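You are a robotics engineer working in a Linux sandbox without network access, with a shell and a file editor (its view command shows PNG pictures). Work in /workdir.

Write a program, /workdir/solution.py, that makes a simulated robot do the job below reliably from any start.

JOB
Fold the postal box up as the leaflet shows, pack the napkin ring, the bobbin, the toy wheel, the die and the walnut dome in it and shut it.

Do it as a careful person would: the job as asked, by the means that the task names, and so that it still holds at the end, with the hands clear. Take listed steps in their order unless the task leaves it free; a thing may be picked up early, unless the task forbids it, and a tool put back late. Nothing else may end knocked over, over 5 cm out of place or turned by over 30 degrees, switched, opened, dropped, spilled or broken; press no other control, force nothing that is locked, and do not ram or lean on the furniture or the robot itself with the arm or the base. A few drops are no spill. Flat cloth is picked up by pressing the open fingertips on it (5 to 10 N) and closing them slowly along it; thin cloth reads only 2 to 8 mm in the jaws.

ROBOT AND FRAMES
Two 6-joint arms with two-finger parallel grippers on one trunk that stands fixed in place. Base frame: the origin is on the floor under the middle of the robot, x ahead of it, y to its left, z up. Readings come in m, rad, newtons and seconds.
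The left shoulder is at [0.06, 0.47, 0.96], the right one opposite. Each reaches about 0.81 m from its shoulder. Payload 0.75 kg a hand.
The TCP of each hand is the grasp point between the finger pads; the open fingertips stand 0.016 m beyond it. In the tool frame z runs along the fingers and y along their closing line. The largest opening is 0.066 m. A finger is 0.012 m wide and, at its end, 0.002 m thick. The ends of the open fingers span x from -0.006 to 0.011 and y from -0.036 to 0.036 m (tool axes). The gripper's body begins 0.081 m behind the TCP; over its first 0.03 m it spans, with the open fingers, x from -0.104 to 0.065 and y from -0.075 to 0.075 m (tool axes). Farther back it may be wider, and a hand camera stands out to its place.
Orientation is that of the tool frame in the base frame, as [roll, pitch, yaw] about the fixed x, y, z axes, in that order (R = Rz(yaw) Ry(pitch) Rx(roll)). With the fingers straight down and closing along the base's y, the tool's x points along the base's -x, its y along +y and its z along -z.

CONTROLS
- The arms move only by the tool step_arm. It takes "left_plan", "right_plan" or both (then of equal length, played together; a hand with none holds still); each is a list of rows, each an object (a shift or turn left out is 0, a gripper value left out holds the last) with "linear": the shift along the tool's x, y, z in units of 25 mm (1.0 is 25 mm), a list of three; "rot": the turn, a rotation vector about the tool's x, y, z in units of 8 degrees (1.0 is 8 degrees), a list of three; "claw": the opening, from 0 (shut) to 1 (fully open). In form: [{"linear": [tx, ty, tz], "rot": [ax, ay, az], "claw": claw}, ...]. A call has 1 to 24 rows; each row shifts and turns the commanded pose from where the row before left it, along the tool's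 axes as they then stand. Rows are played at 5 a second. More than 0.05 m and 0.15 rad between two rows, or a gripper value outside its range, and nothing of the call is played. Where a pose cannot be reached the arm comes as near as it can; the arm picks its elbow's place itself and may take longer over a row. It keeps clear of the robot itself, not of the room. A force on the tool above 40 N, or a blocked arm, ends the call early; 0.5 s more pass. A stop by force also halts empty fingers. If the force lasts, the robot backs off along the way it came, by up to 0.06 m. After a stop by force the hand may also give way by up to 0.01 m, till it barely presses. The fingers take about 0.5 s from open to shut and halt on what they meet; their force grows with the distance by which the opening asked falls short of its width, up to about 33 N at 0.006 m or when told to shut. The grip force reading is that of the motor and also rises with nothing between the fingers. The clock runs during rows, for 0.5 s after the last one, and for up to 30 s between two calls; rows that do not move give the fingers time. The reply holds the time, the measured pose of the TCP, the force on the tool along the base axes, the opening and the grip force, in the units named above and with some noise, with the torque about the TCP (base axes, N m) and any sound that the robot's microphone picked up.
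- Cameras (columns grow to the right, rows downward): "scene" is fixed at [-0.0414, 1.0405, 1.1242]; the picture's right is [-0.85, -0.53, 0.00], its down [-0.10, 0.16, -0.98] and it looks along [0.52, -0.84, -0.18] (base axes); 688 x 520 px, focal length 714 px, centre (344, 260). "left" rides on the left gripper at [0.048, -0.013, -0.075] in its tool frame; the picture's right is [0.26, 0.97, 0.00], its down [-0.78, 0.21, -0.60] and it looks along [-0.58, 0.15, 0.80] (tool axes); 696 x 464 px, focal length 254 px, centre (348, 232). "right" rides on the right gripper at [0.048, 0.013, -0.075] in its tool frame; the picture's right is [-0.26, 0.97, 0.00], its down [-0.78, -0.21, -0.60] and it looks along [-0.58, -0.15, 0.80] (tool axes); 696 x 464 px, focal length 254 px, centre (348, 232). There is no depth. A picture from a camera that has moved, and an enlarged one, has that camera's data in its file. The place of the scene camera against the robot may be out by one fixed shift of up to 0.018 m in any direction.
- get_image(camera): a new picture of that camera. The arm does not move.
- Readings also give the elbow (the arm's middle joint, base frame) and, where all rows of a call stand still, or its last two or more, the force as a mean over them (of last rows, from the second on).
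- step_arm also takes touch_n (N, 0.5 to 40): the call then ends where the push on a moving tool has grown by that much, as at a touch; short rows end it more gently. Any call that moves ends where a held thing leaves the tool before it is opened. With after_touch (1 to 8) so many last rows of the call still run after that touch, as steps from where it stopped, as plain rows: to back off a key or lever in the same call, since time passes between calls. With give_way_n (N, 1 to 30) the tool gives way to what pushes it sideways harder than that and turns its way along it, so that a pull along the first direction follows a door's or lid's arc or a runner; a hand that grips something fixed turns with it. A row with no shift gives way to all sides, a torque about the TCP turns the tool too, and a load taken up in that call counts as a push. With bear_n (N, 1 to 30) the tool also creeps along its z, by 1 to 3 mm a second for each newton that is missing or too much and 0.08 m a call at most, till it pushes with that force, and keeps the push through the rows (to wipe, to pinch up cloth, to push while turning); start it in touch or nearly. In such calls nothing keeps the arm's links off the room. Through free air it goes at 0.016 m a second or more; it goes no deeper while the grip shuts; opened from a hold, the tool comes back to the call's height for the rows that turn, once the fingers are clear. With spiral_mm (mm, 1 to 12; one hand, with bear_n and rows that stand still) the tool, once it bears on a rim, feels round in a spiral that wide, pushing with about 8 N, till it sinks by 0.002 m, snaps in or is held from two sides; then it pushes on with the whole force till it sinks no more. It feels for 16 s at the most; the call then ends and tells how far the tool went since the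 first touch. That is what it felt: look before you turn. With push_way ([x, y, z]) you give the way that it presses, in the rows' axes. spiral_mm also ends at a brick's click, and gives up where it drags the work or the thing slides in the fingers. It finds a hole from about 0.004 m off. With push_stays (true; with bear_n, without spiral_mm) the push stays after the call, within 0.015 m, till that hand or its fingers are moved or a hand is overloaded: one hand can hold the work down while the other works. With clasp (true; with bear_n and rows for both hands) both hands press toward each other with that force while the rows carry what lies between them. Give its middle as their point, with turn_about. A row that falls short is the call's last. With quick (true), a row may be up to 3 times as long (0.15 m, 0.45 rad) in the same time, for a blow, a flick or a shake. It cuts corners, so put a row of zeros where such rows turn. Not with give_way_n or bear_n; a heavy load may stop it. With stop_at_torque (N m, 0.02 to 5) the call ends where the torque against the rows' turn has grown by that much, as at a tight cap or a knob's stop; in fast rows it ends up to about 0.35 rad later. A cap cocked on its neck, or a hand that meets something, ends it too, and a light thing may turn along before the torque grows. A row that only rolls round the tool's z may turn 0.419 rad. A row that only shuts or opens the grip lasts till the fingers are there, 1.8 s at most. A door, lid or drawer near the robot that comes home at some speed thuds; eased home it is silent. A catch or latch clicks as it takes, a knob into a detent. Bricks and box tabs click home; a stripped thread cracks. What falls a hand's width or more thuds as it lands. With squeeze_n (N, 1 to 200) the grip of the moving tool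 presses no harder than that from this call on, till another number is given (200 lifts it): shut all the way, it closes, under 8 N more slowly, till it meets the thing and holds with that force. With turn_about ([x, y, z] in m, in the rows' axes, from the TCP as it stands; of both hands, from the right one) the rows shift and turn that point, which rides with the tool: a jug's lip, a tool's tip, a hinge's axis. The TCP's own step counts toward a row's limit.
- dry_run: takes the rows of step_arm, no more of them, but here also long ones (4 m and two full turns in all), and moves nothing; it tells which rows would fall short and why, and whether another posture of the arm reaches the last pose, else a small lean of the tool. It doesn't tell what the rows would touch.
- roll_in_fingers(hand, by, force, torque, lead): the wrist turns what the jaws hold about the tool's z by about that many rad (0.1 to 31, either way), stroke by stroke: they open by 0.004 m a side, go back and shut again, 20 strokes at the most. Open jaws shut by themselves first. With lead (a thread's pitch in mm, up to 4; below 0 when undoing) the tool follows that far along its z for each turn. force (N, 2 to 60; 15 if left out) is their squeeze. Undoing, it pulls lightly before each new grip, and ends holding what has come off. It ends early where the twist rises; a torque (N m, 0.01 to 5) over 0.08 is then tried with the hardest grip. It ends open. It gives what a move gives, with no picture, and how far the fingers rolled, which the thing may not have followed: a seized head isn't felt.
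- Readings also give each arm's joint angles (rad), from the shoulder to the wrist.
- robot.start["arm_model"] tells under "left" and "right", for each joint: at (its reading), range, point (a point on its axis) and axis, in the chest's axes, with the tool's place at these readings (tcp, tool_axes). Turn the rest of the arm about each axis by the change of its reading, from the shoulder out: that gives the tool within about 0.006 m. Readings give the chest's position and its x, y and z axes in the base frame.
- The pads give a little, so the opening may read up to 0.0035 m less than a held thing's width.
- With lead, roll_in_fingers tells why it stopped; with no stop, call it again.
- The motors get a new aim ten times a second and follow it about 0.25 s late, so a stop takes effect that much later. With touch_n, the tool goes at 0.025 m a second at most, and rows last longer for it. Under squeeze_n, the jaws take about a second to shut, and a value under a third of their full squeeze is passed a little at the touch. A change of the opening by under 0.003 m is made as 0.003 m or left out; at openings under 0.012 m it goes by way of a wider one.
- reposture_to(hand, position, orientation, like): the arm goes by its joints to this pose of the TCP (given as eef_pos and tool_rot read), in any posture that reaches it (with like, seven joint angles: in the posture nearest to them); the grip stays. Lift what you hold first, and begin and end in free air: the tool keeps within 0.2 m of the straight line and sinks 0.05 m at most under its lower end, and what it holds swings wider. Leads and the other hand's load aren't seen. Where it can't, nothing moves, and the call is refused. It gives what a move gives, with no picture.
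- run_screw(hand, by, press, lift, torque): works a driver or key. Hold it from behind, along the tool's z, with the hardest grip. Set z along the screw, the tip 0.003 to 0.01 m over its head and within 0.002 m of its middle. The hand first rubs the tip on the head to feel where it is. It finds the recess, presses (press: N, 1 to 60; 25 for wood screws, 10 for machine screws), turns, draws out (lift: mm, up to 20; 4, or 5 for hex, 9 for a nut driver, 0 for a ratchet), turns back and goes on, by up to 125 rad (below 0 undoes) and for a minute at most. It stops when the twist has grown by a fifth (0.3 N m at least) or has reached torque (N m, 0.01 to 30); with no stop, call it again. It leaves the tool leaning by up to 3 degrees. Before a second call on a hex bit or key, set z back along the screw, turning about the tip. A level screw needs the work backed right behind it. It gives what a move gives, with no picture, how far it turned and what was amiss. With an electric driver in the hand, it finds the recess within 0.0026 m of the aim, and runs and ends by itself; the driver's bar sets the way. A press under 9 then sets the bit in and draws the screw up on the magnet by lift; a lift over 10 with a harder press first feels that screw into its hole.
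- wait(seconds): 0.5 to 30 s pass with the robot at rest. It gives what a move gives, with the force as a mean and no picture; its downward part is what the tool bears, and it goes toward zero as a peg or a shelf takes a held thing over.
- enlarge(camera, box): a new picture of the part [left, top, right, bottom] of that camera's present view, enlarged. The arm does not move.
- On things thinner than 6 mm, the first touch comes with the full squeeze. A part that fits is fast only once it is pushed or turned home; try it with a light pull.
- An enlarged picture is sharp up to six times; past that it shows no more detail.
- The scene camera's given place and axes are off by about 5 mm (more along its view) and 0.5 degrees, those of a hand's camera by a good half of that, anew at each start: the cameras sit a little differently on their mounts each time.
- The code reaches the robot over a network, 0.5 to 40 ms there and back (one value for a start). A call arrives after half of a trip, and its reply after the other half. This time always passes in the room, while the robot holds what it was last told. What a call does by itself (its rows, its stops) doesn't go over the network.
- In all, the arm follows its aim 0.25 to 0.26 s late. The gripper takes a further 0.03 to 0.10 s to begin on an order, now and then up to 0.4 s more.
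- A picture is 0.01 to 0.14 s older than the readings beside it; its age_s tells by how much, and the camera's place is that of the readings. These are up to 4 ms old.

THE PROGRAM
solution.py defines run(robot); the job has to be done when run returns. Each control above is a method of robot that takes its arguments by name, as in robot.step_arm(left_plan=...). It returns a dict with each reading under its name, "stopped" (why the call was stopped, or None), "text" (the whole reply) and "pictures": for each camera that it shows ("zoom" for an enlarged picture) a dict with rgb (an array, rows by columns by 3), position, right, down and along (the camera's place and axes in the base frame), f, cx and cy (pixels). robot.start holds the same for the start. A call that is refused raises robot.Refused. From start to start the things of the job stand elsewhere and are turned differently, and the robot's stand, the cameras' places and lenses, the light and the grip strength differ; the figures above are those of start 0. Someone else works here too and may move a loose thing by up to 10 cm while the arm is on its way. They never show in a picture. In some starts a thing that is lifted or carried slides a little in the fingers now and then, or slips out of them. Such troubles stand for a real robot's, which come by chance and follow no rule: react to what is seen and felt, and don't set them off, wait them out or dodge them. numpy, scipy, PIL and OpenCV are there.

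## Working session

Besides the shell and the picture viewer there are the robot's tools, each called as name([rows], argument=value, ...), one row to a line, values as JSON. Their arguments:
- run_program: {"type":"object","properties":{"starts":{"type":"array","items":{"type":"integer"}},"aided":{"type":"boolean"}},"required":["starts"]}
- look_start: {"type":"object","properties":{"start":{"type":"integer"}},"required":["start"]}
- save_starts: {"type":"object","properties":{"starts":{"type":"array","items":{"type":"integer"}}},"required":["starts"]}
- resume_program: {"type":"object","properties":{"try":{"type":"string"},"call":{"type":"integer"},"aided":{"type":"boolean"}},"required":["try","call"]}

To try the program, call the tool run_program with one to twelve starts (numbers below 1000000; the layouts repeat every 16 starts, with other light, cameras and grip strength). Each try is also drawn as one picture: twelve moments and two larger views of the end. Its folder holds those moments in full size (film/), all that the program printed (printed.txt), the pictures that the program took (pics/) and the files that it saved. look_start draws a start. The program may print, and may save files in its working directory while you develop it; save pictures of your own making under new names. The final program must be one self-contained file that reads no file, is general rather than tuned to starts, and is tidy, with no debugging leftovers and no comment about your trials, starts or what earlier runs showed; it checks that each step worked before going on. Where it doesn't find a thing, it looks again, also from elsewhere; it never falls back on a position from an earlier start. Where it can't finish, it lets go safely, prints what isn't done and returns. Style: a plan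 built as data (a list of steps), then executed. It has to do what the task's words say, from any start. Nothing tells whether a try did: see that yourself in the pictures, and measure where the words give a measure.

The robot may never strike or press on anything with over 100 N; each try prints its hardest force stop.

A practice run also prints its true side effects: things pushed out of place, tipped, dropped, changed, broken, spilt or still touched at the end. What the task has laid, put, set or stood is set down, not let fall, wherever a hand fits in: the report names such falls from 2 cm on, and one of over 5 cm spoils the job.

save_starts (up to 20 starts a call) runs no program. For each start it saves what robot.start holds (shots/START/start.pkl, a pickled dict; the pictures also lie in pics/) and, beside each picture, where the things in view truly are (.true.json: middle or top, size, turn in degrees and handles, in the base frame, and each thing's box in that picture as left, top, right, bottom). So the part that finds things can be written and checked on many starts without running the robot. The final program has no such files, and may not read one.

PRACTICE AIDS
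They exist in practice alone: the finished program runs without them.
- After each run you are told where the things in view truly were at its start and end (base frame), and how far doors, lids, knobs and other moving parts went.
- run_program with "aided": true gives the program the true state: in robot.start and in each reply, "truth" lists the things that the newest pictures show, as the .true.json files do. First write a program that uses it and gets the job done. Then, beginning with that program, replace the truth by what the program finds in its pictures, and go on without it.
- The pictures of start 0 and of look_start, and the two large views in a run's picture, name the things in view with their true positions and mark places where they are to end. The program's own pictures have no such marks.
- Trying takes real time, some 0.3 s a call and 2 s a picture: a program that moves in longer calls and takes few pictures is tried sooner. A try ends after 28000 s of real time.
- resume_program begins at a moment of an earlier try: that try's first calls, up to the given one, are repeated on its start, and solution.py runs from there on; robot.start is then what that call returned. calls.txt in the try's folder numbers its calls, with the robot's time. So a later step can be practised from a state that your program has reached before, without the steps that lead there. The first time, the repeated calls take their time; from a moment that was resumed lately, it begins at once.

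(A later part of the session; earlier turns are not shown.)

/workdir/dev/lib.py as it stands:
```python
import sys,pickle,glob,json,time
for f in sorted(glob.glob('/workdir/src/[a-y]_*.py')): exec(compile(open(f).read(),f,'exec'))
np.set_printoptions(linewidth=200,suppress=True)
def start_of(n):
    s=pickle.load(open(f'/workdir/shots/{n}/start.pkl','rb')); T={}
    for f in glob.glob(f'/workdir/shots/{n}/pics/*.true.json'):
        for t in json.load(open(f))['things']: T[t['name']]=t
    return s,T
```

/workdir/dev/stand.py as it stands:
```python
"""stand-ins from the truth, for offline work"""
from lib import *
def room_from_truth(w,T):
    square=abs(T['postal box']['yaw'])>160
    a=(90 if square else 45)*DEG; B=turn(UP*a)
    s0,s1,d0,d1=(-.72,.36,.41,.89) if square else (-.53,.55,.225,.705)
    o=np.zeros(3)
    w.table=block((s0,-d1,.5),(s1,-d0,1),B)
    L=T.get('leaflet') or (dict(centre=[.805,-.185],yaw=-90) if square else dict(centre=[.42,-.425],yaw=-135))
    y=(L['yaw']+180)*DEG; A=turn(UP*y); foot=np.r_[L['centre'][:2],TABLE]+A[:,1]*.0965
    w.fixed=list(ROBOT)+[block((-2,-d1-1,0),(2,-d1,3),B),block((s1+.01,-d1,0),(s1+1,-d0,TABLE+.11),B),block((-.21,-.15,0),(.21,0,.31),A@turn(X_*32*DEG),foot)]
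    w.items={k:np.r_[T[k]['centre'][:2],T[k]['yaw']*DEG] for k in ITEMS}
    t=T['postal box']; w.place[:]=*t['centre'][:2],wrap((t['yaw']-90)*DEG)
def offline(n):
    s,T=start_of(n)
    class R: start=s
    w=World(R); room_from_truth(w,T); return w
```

```bash
cd /workdir && sed -n 1,290p src/j_two.py
```

```text
# ---------------------------------------------------------------- steps for two hands
# The card springs back harder than the box is heavy, so one hand pins the box while the other works.

def pins(spots, solids, for_fingers, sides=range(0, 360, 30)):
    """Ways to pin the box with shut fingertips at one of these points (mm), leaning to one of these sides."""
    ways = []
    for spot, lean, side, yaw in product(spots, (0, 12, 22, 32, 41), sides, range(0, 360, 90)):
        if lean or side < sides[0] + 90:
            at = np.array(spot) * MM + UP * 4.8 * MM * sin(lean)
            pose = tool_at(at, leaning(lean * DEG, level(side * DEG)), level((side + yaw) * DEG), 0, 4 * MM)
            way = Way([raised(pose, 0.06), pose], (lean / 60) ** 2, [at * [1, 1, 0]])
            if way.room(solids, for_fingers) > 0:
                ways.append(way)
    return ways


def take_places(world, way, pose, force):
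    """Bring the working hand to its first pose and pin the box with the other."""
    holder = way.holders[0]
    above = world.to_base(holder.pose(0))
    if world.crowded(way.hand, pose) and world.crowded(holder.hand, above):
        world.rest(holder.hand)
    elif world.crowded(way.hand, pose):
        world.travel(holder.hand, above)
    world.travel(way.hand, pose)
    pin(world, holder, force)


def pin(world, way, force):
    arm = world.arms[way.hand]
    world.travel(arm.hand, world.to_base(way.pose(0)))
    world.look(arm.hand)
    pose = world.to_base(way.pose(1))
    arm.move([raised(pose, 10 * MM)], step=12 * MM, free=True)
    arm.settle(*raised(pose, 7 * MM)[:2], tries=1)
    arm.move([pose], step=4 * MM, rest=0)
    arm.bear(pose, force)
    note(world, arm, "pin")
    if arm.force[2] < 0.5 * force or arm.pose()[0][2] < pose[0][2] - 8 * MM:
        raise Failed("the box is not pinned")


def unpin(world, way):
    """Lift the pinning hand and draw it away from the other."""
    arm = world.arms[way.hand]
    p, R = arm.pose(arm.goal)
    away = unit(unit((p - arm.other.pose()[0]) * [1, 1, 0]) + 0.5 * unit((shoulder(arm.hand) - p) * [1, 1, 0]))
    for far in (1, 0.5, 0):
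        poses = [(p + UP * up + away * out * far, R) for up, out in ((0.015, 0), (0.06, 0.02), (0.075, 0.07))]
        if joint_margin(np.array([arm.joints_for(*pose) for pose in poses])) > -0.05:
            break
    arm.move(poses, step=20 * MM)


class Ear:
    """Take an ear by its faces and swing it in about its upright crease, far enough to stay."""

    tries = 3
    GRIP = 36, 24                                               # from the crease and from the base

    def __init__(self, name):
        self.name, self.side = name, name.split()[0] + " side"
        self.what = f"turn the {name} in"

    def done(self, world):
        return bend(world.angles, self.name) > 68

    def result(self, angles):
        return bent(angles, self.name, 80)

    def pose(self, flip, lean, side, angle, lift=0.0, opening=0.0):
        u, v = 1 if "front" in self.name else -1, 1 if "right" in self.name else -1
        E, t = panel_frames({self.side: side * DEG, self.name: angle * DEG})[self.name]
        R = turn(unit(cross(E @ (u, 0, 0), UP)) * lean * DEG) @ axes(E @ (0, -v, 0), flip * E[:, 2])
        at = E @ (u * (83.2 + self.GRIP[0]), v * (81.5 + self.GRIP[1]), 0) * MM + t
        return at - R @ TIP + UP * lift * MM, R, opening * MM

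    def ways(self, angles):
        start, corner = bend(angles, self.name), PANELS[self.name]["at"]
        spots = [spot for spot in ((160, 55, 1.5), (160, -55, 1.5), (40, 0, 1.5), (-170, 0, 1.5), (-270, 0, 1.5))
                 if np.linalg.norm(np.array(spot) * MM - corner) > 0.14]
        holders, ways = pins(spots, panel_solids(angles, 8 * MM), panel_solids(angles, 4 * MM)), []
        for *grip, role in product((1, -1), (0, 10, -10), ("front", "back")):
            way = Way([self.pose(*grip, 87, start, 45, 30), *(self.pose(*grip, 87, a) for a in np.linspace(start, 163, 7)),
                       self.pose(*grip, 87, 92, 50, 24)], abs(grip[1]) / 100, [corner * [0.8, 0.65, 0]], grip=grip)
            ways.append(way.held_by(role, holders))
        return ways

    def do(self, world, way):
        arm = world.arms[way.hand]

        def at(*figures):
            return world.to_base(self.pose(*way.grip, *figures))

        take_places(world, way, at(bend(world.angles, self.side), bend(world.angles, self.name), 45, 30), 20)
        world.look(arm.hand, [self.side, self.name])
        rest, start = bend(world.angles, self.side), bend(world.angles, self.name)
        side = np.clip(rest, 84, 87)
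        arm.move([at(rest, start, 22, 30)], free=True)
        arm.move([at(rest, start, 0, 30)], free=True)
        arm.grip(0, squeeze_n=200)
        note(world, arm, "grip")
        if not 0.8 * MM < arm.width < 4.5 * MM:
            raise Failed("the ear is not in the fingers")
        arm.move([at(side, a, 1) for a in np.linspace(start, 163, 23)[1:]], spin=8.3 * DEG, step=12 * MM, rest=0)
        note(world, arm, "over", 2)
        arm.move([at(side, a, 1) for a in np.linspace(163, 92, 10)[1:]], spin=8.3 * DEG, step=10 * MM, rest=0)
        arm.move([at(side, 92, 1, 24)])
        arm.move([at(side, 92, 50, 24)], step=12 * MM)
        unpin(world, way.holders[0])
        world.angles = self.result(world.angles)
        world.disturbed()
        world.inspect(arm.hand, [self.side, self.name])


class Lock:
    """Sweep the front wall up with the outer fingertip and roll the inner wall over the ears with the inner."""

    tries = 4
    what = "lock the front wall"
    WALLS = ["front wall", "wall top", "inner wall"]

    def done(self, world):
        return bend(world.angles, "front wall") > 78 and bend(world.angles, "inner wall") > 166

    def result(self, angles):
        return {**angles, **dict.fromkeys([*self.WALLS, "right front ear", "left front ear"], 90 * DEG)}

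    @staticmethod
    def approach(jaws, angles, tilt):
        """Poses that come down beyond the wall, and slide the outer fingertip along the table till it is under it."""
        beyond = np.cumsum((43, 7, 43) * np.cos(np.cumsum([angles[name] for name in Lock.WALLS]))).max() + 10
        near = 56 if bend(angles, "front wall") < 20 else 38
        return [jaws.outer(tilt, 66, *at) for at in ((beyond, 55), (max(beyond, near), 10), (near, 4), (near, 0), (27, 0))]

    @staticmethod
    def swept(jaws, tilt, angle):
        return jaws.outer(tilt, 66, 28 * cos(angle) + 1.5 * sin(angle), 28 * sin(angle))

    @staticmethod
    def hooked(jaws, tilt, angle):
        """The pose that holds the front wall upright and the inner wall at an angle to it."""
        top = np.interp(angle, (60, 140, 180), (22, 52, 90))
        out, up = -7 * sin(top) - 30 * sin(angle) + 1.5 * cos(angle), 43 + 7 * cos(top) + 30 * cos(angle) + 1.5 * sin(angle)
        tilt = np.clip(np.arctan2(28 - up, 2.5 - out) / DEG, tilt, 5)
        return jaws.inner(tilt, (2.5 - out) / cos(tilt), out, up)

    def ways(self, angles):
        solids, ways = panel_solids(angles, 8 * MM), []
        holders = pins([(0, 0, 1.5), (-20, 0, 1.5)], solids, panel_solids(angles, 4 * MM))
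        pressers = pins([(81.2, v, 47.5) for v in (-62, 62)], solids, (), (90, 270))
        for tilt, along, flip, lean in product((-45, -37), (0, 22, -22), (1, -1), range(-36, 37, 9)):
            jaws = Jaws("front wall", angles, along, flip, lean)
            down, roll = self.approach(jaws, angles, tilt), [self.hooked(jaws, tilt, a) for a in (55, 105, 135, 178)]
            way = Way([*down[:2], down[-1], *roll, raised(roll[-1], 0.06)],
                      (lean / 55) ** 2 + (tilt + 45) / 40 + abs(along) / 300, [jaws.at], jaws=jaws, tilt=tilt)
            if way.room(solids) > 0:
                ways.append(way.held_by("front", holders, slice(5)).held_by("front", pressers, slice(6, 7)))
        return ways

    def do(self, world, way):
        arm, jaws, (holder, presser) = world.arms[way.hand], way.jaws, way.holders
        take_places(world, way, world.to_base(self.approach(jaws, world.angles, way.tilt)[0]), 25)
        world.look(arm.hand, self.WALLS)
        inwards = -box_frame(world.place)[1] @ jaws.out
        self.raise_wall(world, arm, way, inwards)
        start = bend(world.angles, "inner wall")
        for a in (min(start, 80) - 8, 78, 91, 104, 116, 128, 140, 152, 168):
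            if a == 116:
                unpin(world, holder)
            force = inwards * np.interp(a, (70, 100), (5, 0)) - UP * np.interp(a, (start, start + 20), (0, 5))
            arm.trace([world.to_base(self.hooked(jaws, way.tilt, a))], -jaws.flip * (a < 135), force, squeeze_n=200)
            note(world, arm, f"roll {a:.0f}")
            if np.linalg.norm(arm.pose(arm.goal)[0] - arm.pose()[0]) > 16 * MM:
                raise Failed("the inner wall does not go over")
        world.angles = {**self.result(world.angles), "wall top": 48 * DEG, "inner wall": 120 * DEG}
        world.place[:2] += (inwards * (2.5 - jaws.tip(world, arm, 1)[0]) * MM)[:2]
        world.disturbed(2 * MM, DEG)
        arm.clicked = False
        pin(world, presser, 29)
        for opening in (9.5, 14, 6, 14, 9.5, 14):
            note(world, arm, "pressed", 2)
            if arm.clicked:
                break
            arm.grip(opening * MM)
            if opening > 10:
                arm.other.bear(world.to_base(presser.pose(1)), 32, shares=(1,))
                note(world, arm.other, "more")
        arm.grip(26 * MM)
        unpin(world, presser)
        p, R = arm.pose()
        arm.move([(p + UP * 0.085, R)], step=12 * MM)
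        world.angles = self.result(world.angles)
        world.disturbed(8 * MM, 3 * DEG)
        world.rest(holder.hand)
        world.inspect(arm.hand, self.WALLS)

    def raise_wall(self, world, arm, way, inwards):
        jaws = way.jaws
        _, beyond, near, down, under = map(world.to_base, self.approach(jaws, world.angles, way.tilt))
        arm.move([beyond], free=True)
        arm.move([near], free=True)
        arm.bear(down, 7, jaws.flip, (1, 1))
        note(world, arm, "low", 2)
        flat = bend(world.angles, "front wall") < 20
        for share in (0.3, 0.65, 1, 1, 1):
            arm.press([(down[0] + (under[0] - down[0]) * share, *down[1:])], 6, jaws.flip, shove=inwards * (3 + 3 * flat))
            note(world, arm, "wedge")
            out = jaws.tip(world, arm, 1)[0]
            if out < 31 or (arm.pose(arm.goal)[0] - arm.pose()[0]) @ inwards > 14 * MM:
                break
        if out > 35:
            raise Failed("the finger does not get under the front wall")
        arm.trim = np.zeros(6)
        for arc in ((8, 16, 24, 32, 40), (48, 55, 62, 68), (74, 79, 83), (86,)):
            force = 7 * (inwards * sin(arc[-1]) + UP * cos(arc[-1]))
            arm.trace([world.to_base(self.swept(jaws, way.tilt, a)) for a in arc], jaws.flip, force, most=9)
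            note(world, arm, f"sweep {arc[-1]:.0f}")
        arm.insist(world.to_base(self.swept(jaws, way.tilt, 87)), jaws.flip, force)
        note(world, arm, "upright", 2)
        if jaws.tip(world, arm, 1)[1] > 38:
            raise Failed("the finger is too high on the front wall")


def lid_height(angles):
    """How high the lid's end is, mm."""
    return crease("lid flap", angles)[0][2] / MM


class Lift:
    """Take the lid by its flap and lift it, pulled taut, till its end stays off the table."""

    tries = 3
    what = "lift the lid"

    def done(self, world):
        return lid_height(world.angles) > 32

    def result(self, angles):
        return {**angles, "back wall": 18 * DEG}

    @staticmethod
    def pose(angles, back, along, flip, lean, out=15.0, opening=0.0):
        """The hold on the flap: as the lid lies, or with the lid straight and the back wall at an angle."""
        E, t = panel_frames(angles if back is None else {**angles, "back wall": back * DEG, "lid": 0.0})["lid flap"]
        R = axes(E[:, 0], flip * E[:, 2]) @ turn(Y_ * lean * DEG)
        return E @ (-292.4 - out, along, 0) * MM + t - R @ TIP, R, opening * MM

    def ways(self, angles):
        solids = panel_solids(angles, 8 * MM)
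        holders, ways = pins([(-25, 0, 1.5), (0, 0, 1.5)], solids, panel_solids(angles, 4 * MM)), []
        for top, along, flip, lean in product((60, 50), (0, 25, -25), (1, -1), (0, 12, -12, 24, -24)):
            grip = along, flip, lean
            way = Way([self.pose(angles, None, *grip, 65, 30), *(self.pose(angles, b, *grip) for b in (None, 25, top)),
                       self.pose(angles, top / 2 - 3, *grip, 65, 30)],
                      (lean / 45) ** 2 + abs(along) / 200 + (60 - top) / 50, [(-0.08, 0, 0)], grip=grip, top=top)
            if way.room(solids) > 0:
                ways.append(way.held_by("back", holders))
        return ways

    def do(self, world, way):
        arm = world.arms[way.hand]

        def at(back, *more):
            return world.to_base(self.pose(world.angles, back, *way.grip, *more))

        take_places(world, way, at(None, 65, 30), 25)
        world.look(arm.hand, ["lid flap"])
        arm.move([at(None, 42, 30)], free=True)
        arm.move([at(None, 15, 30)], free=True)
        arm.grip(0, squeeze_n=200)
        note(world, arm, "grip", 2)
        if not 0.8 * MM < arm.width < 4.5 * MM:
            raise Failed("the flap is not in the fingers")
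        rest, B = springs_back("back wall", way.top - 12), box_frame(world.place)[1]
        up = np.linspace(np.arcsin(lid_height(world.angles) / 206) / DEG, way.top, 16)[1:]
        for part, pull in ((up[:9], 7), (up[9:], 7), (np.linspace(way.top, rest, 7)[1:], 0)):
            arm.play([(arm.joints_for(*at(back)[:2]), 0.0, 0, 0, B @ (-cos(back), 0, sin(back)) * pull) for back in part])
            note(world, arm, f"lid {part[-1]:.0f}", 2)
        arm.grip(30 * MM)
        arm.move([at(rest, 65, 30)], step=12 * MM)
        unpin(world, way.holders[0])
        world.angles = {**world.angles, "back wall": rest * DEG}
        world.disturbed()
        world.inspect(arm.hand, ["back wall", "lid", "lid flap"])


class Raise:
```

```bash
cd /workdir && grep -A22 "\[8\] turn" runs/086_start2/out.txt | cut -c1-170;  grep -A16 "\[8\] turn" runs/086_start1/out.txt | cut -c1-170
```

```text
MARK 349 667s 361s  [8] turn the right back ear in
  route from [0.186 0.318] 44 -> [0.25  0.325] 47 left cost 0.10 score 1.18 {'grip': [1, 10]} 
  route from [0.186 0.318] 44 -> [0.13  0.397] 35 right cost 0.00 score 0.63 {'grip': [-1, 0]} 
  354 look r n 92 good 0.98 dx [-0.   0.4  0.2] err [ 5.7 -4.1] -0.1 
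 359 drag: r tips [-32.4 -36.2 0.4] [-87.5 -31.6 0.3] lag [-2.4 -3.1 1.2] F [ 7. 6. 13.] w 55.3/56.0 sq 0
 360 drag: r tips [-60.8 -75.4 0.6] [-116. -67.6 0.6] lag [-1.1 -2.8 0.9] F [ 7. 6. 15.] w 55.8/56.0 sq 0
   T 363 {left front ear: 79, front wall: 0, box: (0.369, -0.174, 40.0, 0)}
  doubt 0.7  363 look r n 197 good 0.80 dx [-3.5 -2.5 -0.3] err [ 4.2 -3.2] -0.7 
  route from [0.139 0.389] 39 -> here right cost 0.00 score 0.61 {'grip': [-1, 0]} 
  368 look l n 62 good 1.00 dx [-0.   0.7  0.2] err [ 4.5 -3.4] -0.9 
 374 pin: l tips [160.3 57.7 1.2] [160.3 53.9 2.7] lag [-0.3 -0.8 1.4] F [ 1. 4. 21.] w 4.1/4.0 sq 0
  375 look r n 187 good 0.87 dx [0.4 0.2 0.1] err [ 5.4 -3.6] -0.8 {'right side': (83, 84), 'right back ear': (-10, -10)}
 378 grip: r tips [-119. 90.3 37.9] [-119. 90.3 37.9] lag [ 0.3 -0. -14.8] F [-1. -0. 2.] w 0.0/0.0 sq 25
Trying to turn the right back ear in: the ear is not in the fingers.
   T 387 {right side: 83}
  doubt 0.8  387 look r n 238 good 0.88 dx [-0.6  5.  -0.7] err [ 3.8 -4.2] -0.3 
  route from [0.138 0.389] 40 -> here right cost 0.00 score 0.61 {'grip': [-1, 0]} 
   T 390 {right back ear: -7}
  390 look l n 63 good 0.95 dx [-0.7 -0.1 -0. ] err [ 3.9 -3.8] -0.4 
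 395 pin: l tips [158.8 56.5 2.8] [162.8 54.1 2.8] lag [-0.8 -0.3 0.4] F [ 0. 3. 24.] w 4.7/4.0 sq 0
  396 look r n 185 good 0.87 dx [0.1 0.2 0.4] err [ 3.9 -3.8] -0.4 {'right side': (84, 83), 'right back ear': (-7, -7)}
 399 grip: r tips [-121. 86.7 37.8] [-121. 86.7 37.8] lag [ 1.9 1.7 -14.4] F [-0. -0. 1.] w 0.0/0.0 sq 25
Trying to turn the right back ear in: the ear is not in the fingers.
MARK 412 757s 415s  [8] turn the right back ear in
  route from [0.21  0.345] 33 -> here left cost 0.10 score 0.79 {'grip': [1, 10]} 
  421 look r n 137 good 0.90 dx [-0.8  0.7 -0.5] err [0.3 6.2] 0.1 
 427 pin: r tips [40. 2.2 1.2] [37.9 -1.4 1.2] lag [ 1. -0.4 1.3] F [-1. -0. 23.] w 4.1/4.0 sq 0
  428 look l n 93 good 0.91 dx [ 1.2 -0.4  0.3] err [-0.1  6.3] 0.1 {'right side': (80, 80), 'right back ear': (-7, -7)}
 431 grip: l tips [-119.4 88. 21.7] [-119.2 90.1 21.3] lag [0.4 0.7 1.4] F [-0. -4. 3.] w 2.2/0.0 sq 24
 433 over: l tips [-62.7 49.9 26.9] [-64.7 49. 27. ] lag [15. 24. -1.] F [ 1. -6. 3.] w 2.2/0.0 sq 24
Trying to turn the right back ear in: the left arm fell short.
While letting go: out of the right arm's reach.
   T 444 {right back ear: 45, right side: 84}
  doubt 0.7  444 look r n 205 good 0.91 dx [-4.4 -5.3 -0.2] err [0.5 6. ] 0.5 
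  route from [0.21  0.345] 33 -> here left cost 0.10 score 0.90 {'grip': [1, 10]} 
  447 look r n 138 good 0.88 dx [-0.4 -0.1 -0.1] err [0.7 6.3] 0.5 
 453 pin: r tips [39.3 2. 1.3] [37.2 -1.5 1.3] lag [ 1.7 -0.3 1.3] F [-5. -1. 22.] w 4.1/4.0 sq 0
  454 look l n 100 good 0.77 dx [-0.8  0.1  0.5] err [1.  6.3] 0.5 {'right side': (84, 84), 'right back ear': (45, 45)}
 457 grip: l tips [-106.1 56. 26.9] [-107.5 57.3 26.8] lag [-1.9 2.1 -0.2] F [ 0. -3. 5.] w 1.9/0.0 sq 24
 459 over: l tips [-59.6 53. 26.7] [-61.2 52. 26.8] lag [11.8 21. -0.7] F [ 2. -2. -1.] w 1.9/0.0 sq 24
```

```bash
cd /workdir; wc -l src/*.py dev/*.py; cat solution.py; cat dev/rig.py; cat src/m_run.py
```

```text
    71 src/a_math.py
    95 src/b_card.py
   238 src/c_vision.py
   263 src/d_arm.py
   140 src/e_space.py
   304 src/f_world.py
   158 src/g_survey.py
   161 src/h_things.py
   238 src/i_fold.py
   504 src/j_two.py
   183 src/k_items.py
   307 src/l_plan.py
    44 src/m_run.py
    73 dev/base.py
    17 dev/cal1.py
    34 dev/cal2.py
    21 dev/cal3.py
   141 dev/card.py
    46 dev/dry.py
     5 dev/ed.py
    29 dev/env1.py
    68 dev/exp.py
     6 dev/fake.py
    54 dev/fing1.py
     7 dev/fl.py
    44 dev/geo1.py
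    13 dev/geo2.py
    23 dev/geo3.py
    26 dev/id.py
    26 dev/id2.py
     7 dev/id3.py
    18 dev/jl.py
     7 dev/jl2.py
     8 dev/lg.py
     8 dev/lib.py
    13 dev/mont.py
    15 dev/mount.py
    12 dev/plot.py
   132 dev/prim.py
    31 dev/prim2.py
    82 dev/prim3.py
   100 dev/prim4.py
    57 dev/prim5.py
    33 dev/prim6.py
   138 dev/prim7.py
   133 dev/prim8.py
    27 dev/recal.py
    20 dev/reg.py
    15 dev/reg2.py
   102 dev/rig.py
    33 dev/shots.py
    17 dev/stand.py
     9 dev/views.py
    26 dev/vis.py
  4382 total
import sys; sys.path.insert(0,'/workdir/dev')
from rig import *
def run(robot):
    w,k=begin(robot)
    try:
        views=first_looks(w)
        pickle.dump([(h,q,v.pic) for h,q,v in views],open('views.pkl','wb'))
        mark(w,0,f'views {len(views)}')
    except Exception: traceback.print_exc(file=sys.stdout)
    done()
from lib import *
import lib, traceback
from stand import room_from_truth
class Counted:
    """counts the robot's calls so that a try can be resumed at a mark"""
    def __init__(s,robot,n=0): s.r=robot; s.n=n; s.start=robot.start; s.Refused=robot.Refused; s.truth={}; s.clock=0
    def __getattr__(s,k):
        if k.startswith('_'): raise AttributeError(k)
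        def call(**o):
            s.n+=1; r=getattr(s.r,k)(**o); s.clock=r.get('clock',s.clock)
            if r.get('pictures'): s.truth={t['name']:t for t in r.get('truth',[])}; TRUE.update(s.truth)
            for l in r['text'].split('\n'):
                if re.search('(?i)sound|microphone|click|thud|crack',l): print('   SOUND',s.n,l[:100])
            if k=='step_arm' and 'w' in OPT:
                h='left' if 'left_plan' in o else 'right'; a=OPT['w'].arms[h]
                LOG.append(dict(n=s.n,h=h,aim=inverse(h,*a.command),goal=a.goal.copy(),sense=a.sense.copy(),bias=a.bias.copy(),trim=a.trim.copy(),boost=a.boost,rows=len(o[h+'_plan']),r={k:v for k,v in r.items() if k.startswith(h) or k in('stopped','clock')},by=sys._getframe(3).f_code.co_name))
            if r.get('stopped'): print('   STOP',s.n,r['stopped'][:120])
            return r
        return call
LOG=[]; LAST={}; SHOTS=[]; TRUE={}; OPT=dict(level=1,sync=True,scene=False)
def tell(w):
    d={k[11:]:round(t['now']) for k,t in w.robot.truth.items() if 'now' in t}
    for k,t in w.robot.truth.items():
        if k=='postal box': d['box']=(*t['centre'][:2],(t['yaw']-90)%360,t['tilt'])
        if k in ITEMS: d[k]=(*t['centre'],t['tilt'])
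    def differs(a,b): return a!=b if np.isscalar(a) or np.isscalar(b) else (np.abs(np.subtract(a,b))>([.0025,.0025,1.5 if a[2]>1 else .002,1.5])).any()
    ch={k:v for k,v in d.items() if differs(LAST.get(k,0),v)}; LAST.update(ch)
    if ch: print('   T',w.robot.n,str(ch).replace("'",''))
_picture=World.picture
def picture(w,hand):
    pic=_picture(w,hand); n=w.robot.n
    cv2.imwrite(f'p{n:04d}.png',pic['rgb'][...,::-1])
    if hand=='scene': tell(w); return pic
    a=w.arms[hand]
    SHOTS.append(dict(n=n,hand=hand,pic={k:v for k,v in pic.items() if k!='rgb'},cam=w.camera(hand),x=w.x.copy(),P=w.P.copy(),angles=dict(w.angles),q=a.q.copy(),width=a.width,mount=a.mount,travel=a.travel,truth=dict(TRUE),shown=list(w.robot.truth),tag=sys._getframe(1).f_code.co_name,step=OPT.get('step'),items=pickle.loads(pickle.dumps((w.items,w.packed)))))
    tell(w); return pic
World.picture=picture
def true_angles(w): return {**w.angles,**{k[11:]:t['now']*DEG for k,t in TRUE.items() if 'now' in t and k[11:] in PANELS}}
def true_place(): t=TRUE['postal box']; return np.r_[t['centre'][:2],wrap((t['yaw']-90)*DEG)]
def scene_shot(w):
    pic=OPT['scenepic']; c,R=stated_camera(pic); t,B=box_frame(w.place)
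    px,d=project(pic,c,R,t+B@(-.04,0,.06)); h=pic['f']*.17/d
    box=[int(max(0,px[0]-h*1.3)),int(max(0,px[1]-h)),int(min(688,px[0]+h*1.3)),int(min(520,px[1]+h))]
    z=w.robot.enlarge(camera='scene',box=box)['pictures']['zoom']; cv2.imwrite(f's{w.robot.n:04d}.png',z['rgb'][...,::-1]); tell(w)
def note(w,arm,tag,level=1):
    if w is None: print('     ',tag,arm.force.round()); return
    t=[(w.point_in_box(arm.tip(f))/MM).round(1) for f in (1,-1)]; g=arm.pose(arm.goal); p=arm.pose()
    B=box_frame(w.place)[1]
    print(f'  {w.robot.n} {tag}: {arm.hand[0]} tips {t[0]} {t[1]} lag {((g[0]-p[0])@B/MM).round(1)} F {(arm.force@B).round()} w {arm.width/MM:.1f}/{arm.opening/MM:.1f} sq {arm.squeeze:.0f}'.replace('  ',' ').replace('  ',' '))
    if level>1 and OPT['level']>1:
        if OPT['scene']: scene_shot(w)
        else: w.picture(arm.hand)
def report(w,route):
    B=w.table[1]; f=lambda pl:f'{(pl[:2]@B[:2,:2]*[1,-1]).round(3)} {pl[2]/DEG:.0f}'
    pl,ways,ch,_,c=route[0]; way=chosen(ways,ch)
    print(f'  route from {f(w.place)} ->',f(pl) if (pl!=w.place).any() else 'here',way.hand,f'cost {way.cost:.2f} score {1.3-c**(1/3):.2f}',{k:v for k,v in way.__dict__.items() if k in('most','flip','tilt','grip','top','figures')},(way.jaws.flip,way.jaws.lean) if hasattr(way,'jaws') else '')
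def seen(w,hand,fit,free):
    if SHOTS: SHOTS[-1]['free']=list(free)
    if fit is None: print(f'  {w.robot.n} look: no fit'); return
    ta=true_angles(w); x=w.x+fit['gain']@fit['x'][:6]; e=x[36:]-true_place() if TRUE else np.zeros(3)
    print(f"  {w.robot.n} look {hand[0]} n {fit['count']} good {fit['good']:.2f}{'' if fit['sound'] else ' UNSOUND'} dx {(fit['x'][:3]/MM).round(1)} err {(e[:2]/MM).round(1)} {wrap(e[2])/DEG:.1f}",{k:(round(fit['angles'][k]/DEG),round(ta[k]/DEG) if 'postal box '+k in w.robot.truth else None) for k in free} or '')
def measure(w,hand,free,doubt):
    view=View(w.picture(hand)); print(f'  doubt {doubt:.1f}',end=''); return w.match(hand,view,free)
def spot(w,hand,name):
    w.picture(hand); SHOTS[-1]['name']=name; t=TRUE[name]; w.items[name]=np.r_[t['centre'][:2]+(w.place-true_place())[:2],t['yaw']*DEG]
def lost(w,name,at): print('LOST',name,at); raise SystemExit
def find_box(w):
    w.robot.get_image(camera='scene'); w.angles=true_angles(w); w.shift(true_place()); w.disturbed(); OPT['fails']=OPT.get('fails',0)+1
    if OPT['fails']>OPT.get('maxfails',2): raise SystemExit
    w.inspect('right')
World.spot=spot; World.lost=lost; World.find_box=find_box
lib.note=note; lib.report=report; lib.seen=seen; lib.measure=measure
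def state(w,k):
    d={k:v for k,v in w.__dict__.items() if k not in('robot','arms')}
    return pickle.dumps((d,{h:{k:v for k,v in a.__dict__.items() if k not in('robot','errors','view','other')} for h,a in w.arms.items()},LAST,TRUE,k))
def mark(w,k,extra=''):
    open(f'mark{w.robot.n}.pkl','wb').write(state(w,k)); print('MARK',w.robot.n,f'{w.robot.clock:.0f}s {time.time()-OPT["t0"]:.0f}s  [{k}]',extra); done()
def begin(robot,run=None,call=0,**opt):
    sys.stdout=open('out.txt','w',buffering=1); OPT.update(opt,t0=time.time())
    w=World(Counted(robot,call)); k=0; OPT['w']=w
    if run:
        d,arms,last,true,k=pickle.load(open(glob.glob(f'/workdir/runs/{run}*/mark{call}.pkl')[0],'rb'))
        w.x[:]=d.pop('x'); w.__dict__.update(d); LAST.update(last); TRUE.update(true)
        for h,a in w.arms.items(): a.__dict__.update(arms[h])
        pics=pickle.load(open(glob.glob(f'/workdir/runs/{run}*/pics.pkl')[0],'rb'))
    else: pics=robot.start['pictures']; TRUE.update({t['name']:t for t in robot.start.get('truth',[])})
    pickle.dump(pics,open('pics.pkl','wb')); OPT['scenepic']=pics['scene']
    for h,a in w.arms.items(): a.view=View(pics[h]); a.view.hidden=grown(finger_mask(a.view,a,OPEN),12)
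    return w,k
def truth_survey(w):
    pics=w.robot.start['pictures']
    for h,a in w.arms.items(): a.mount,g=fit_mount(pics[h],h,a.width); print(h,g)
    room_from_truth(w,TRUE); w.disturbed(.005,.02); w.rest('left'); w.inspect('right'); w.rest('right'); w.inspect('left')
def go(w,k0,k1=99,levels={},plan=None):
    plan=plan or make_plan(); P=Planner(w)
    try:
        for k in range(k0,min(k1,len(plan))):
            OPT['step']=k; OPT['level']=levels.get(k,1); mark(w,k,plan[k].what); carry_out(w,P,plan[k:])
        mark(w,k+1,'end')
    except (Exception,SystemExit): traceback.print_exc(file=sys.stdout,limit=-3,chain=False)
    finally: done()
def done(): pickle.dump(SHOTS,open('shots.pkl','wb')); pickle.dump(LOG,open('log.pkl','wb'))


# ---------------------------------------------------------------- the job

def make_plan():
    plan = [Fold(f"{side} side", *angles) for side in ("right", "left") for angles in ((24, 30), (55, 68), (84, 89, True))]
    plan += [Ear(f"{side} {end} ear") for end in ("front", "back") for side in ("right", "left")]
    plan += [Fold("inner wall", 16, 21), Fold("inner wall", 52, 62), Lock()]
    plan += [Fold(f"{side} lid wing", *angles) for side in ("right", "left") for angles in ((50, 68), (88, 94, True))]
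    plan += [Fold("lid flap", 25, 54, True), Fold("lid flap", 50, 56, True)]
    return plan + [Lift(), Raise(), *map(Pack, ITEMS), Shut(), Home()]


def let_go(world):
    """After a mishap: take the weight off, open the fingers and lift the hands clear."""
    for arm in world.arms.values():
        try:
            p, R = arm.pose()
            if arm.tip()[2] < TABLE + 0.1 or arm.width < 0.03:
                arm.opening = arm.width if arm.squeeze < 5 else arm.opening
                arm.move([(p + UP * 4 * MM, R)])
                arm.grip(min(OPEN, arm.width + 0.012 * (arm.squeeze > 2)), squeeze_n=200)
                arm.move([(p + UP * 0.02, R), (p + UP * 0.08, R)], step=12 * MM)
        except (Failed, world.robot.Refused) as trouble:
            print(f"While letting go: {trouble}.")


def carry_out(world, planner, steps):
    """Do the first of these steps, and try again till the pictures show it done."""
    step = steps[0]
    for _ in range(step.tries):
        if step.done(world):
            return
        try:
            way = planner.prepare(steps)
            if way.role is None:
                world.rest(HANDS[way.hand == "left"])
            step.do(world, way, *[planner] * isinstance(step, Pack))
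        except (Failed, world.robot.Refused) as trouble:
            print(f"Trying to {step.what}: {trouble}.")
            let_go(world)
            world.find_box()
    if not step.done(world):
        raise Failed(f"could not {step.what}")
```

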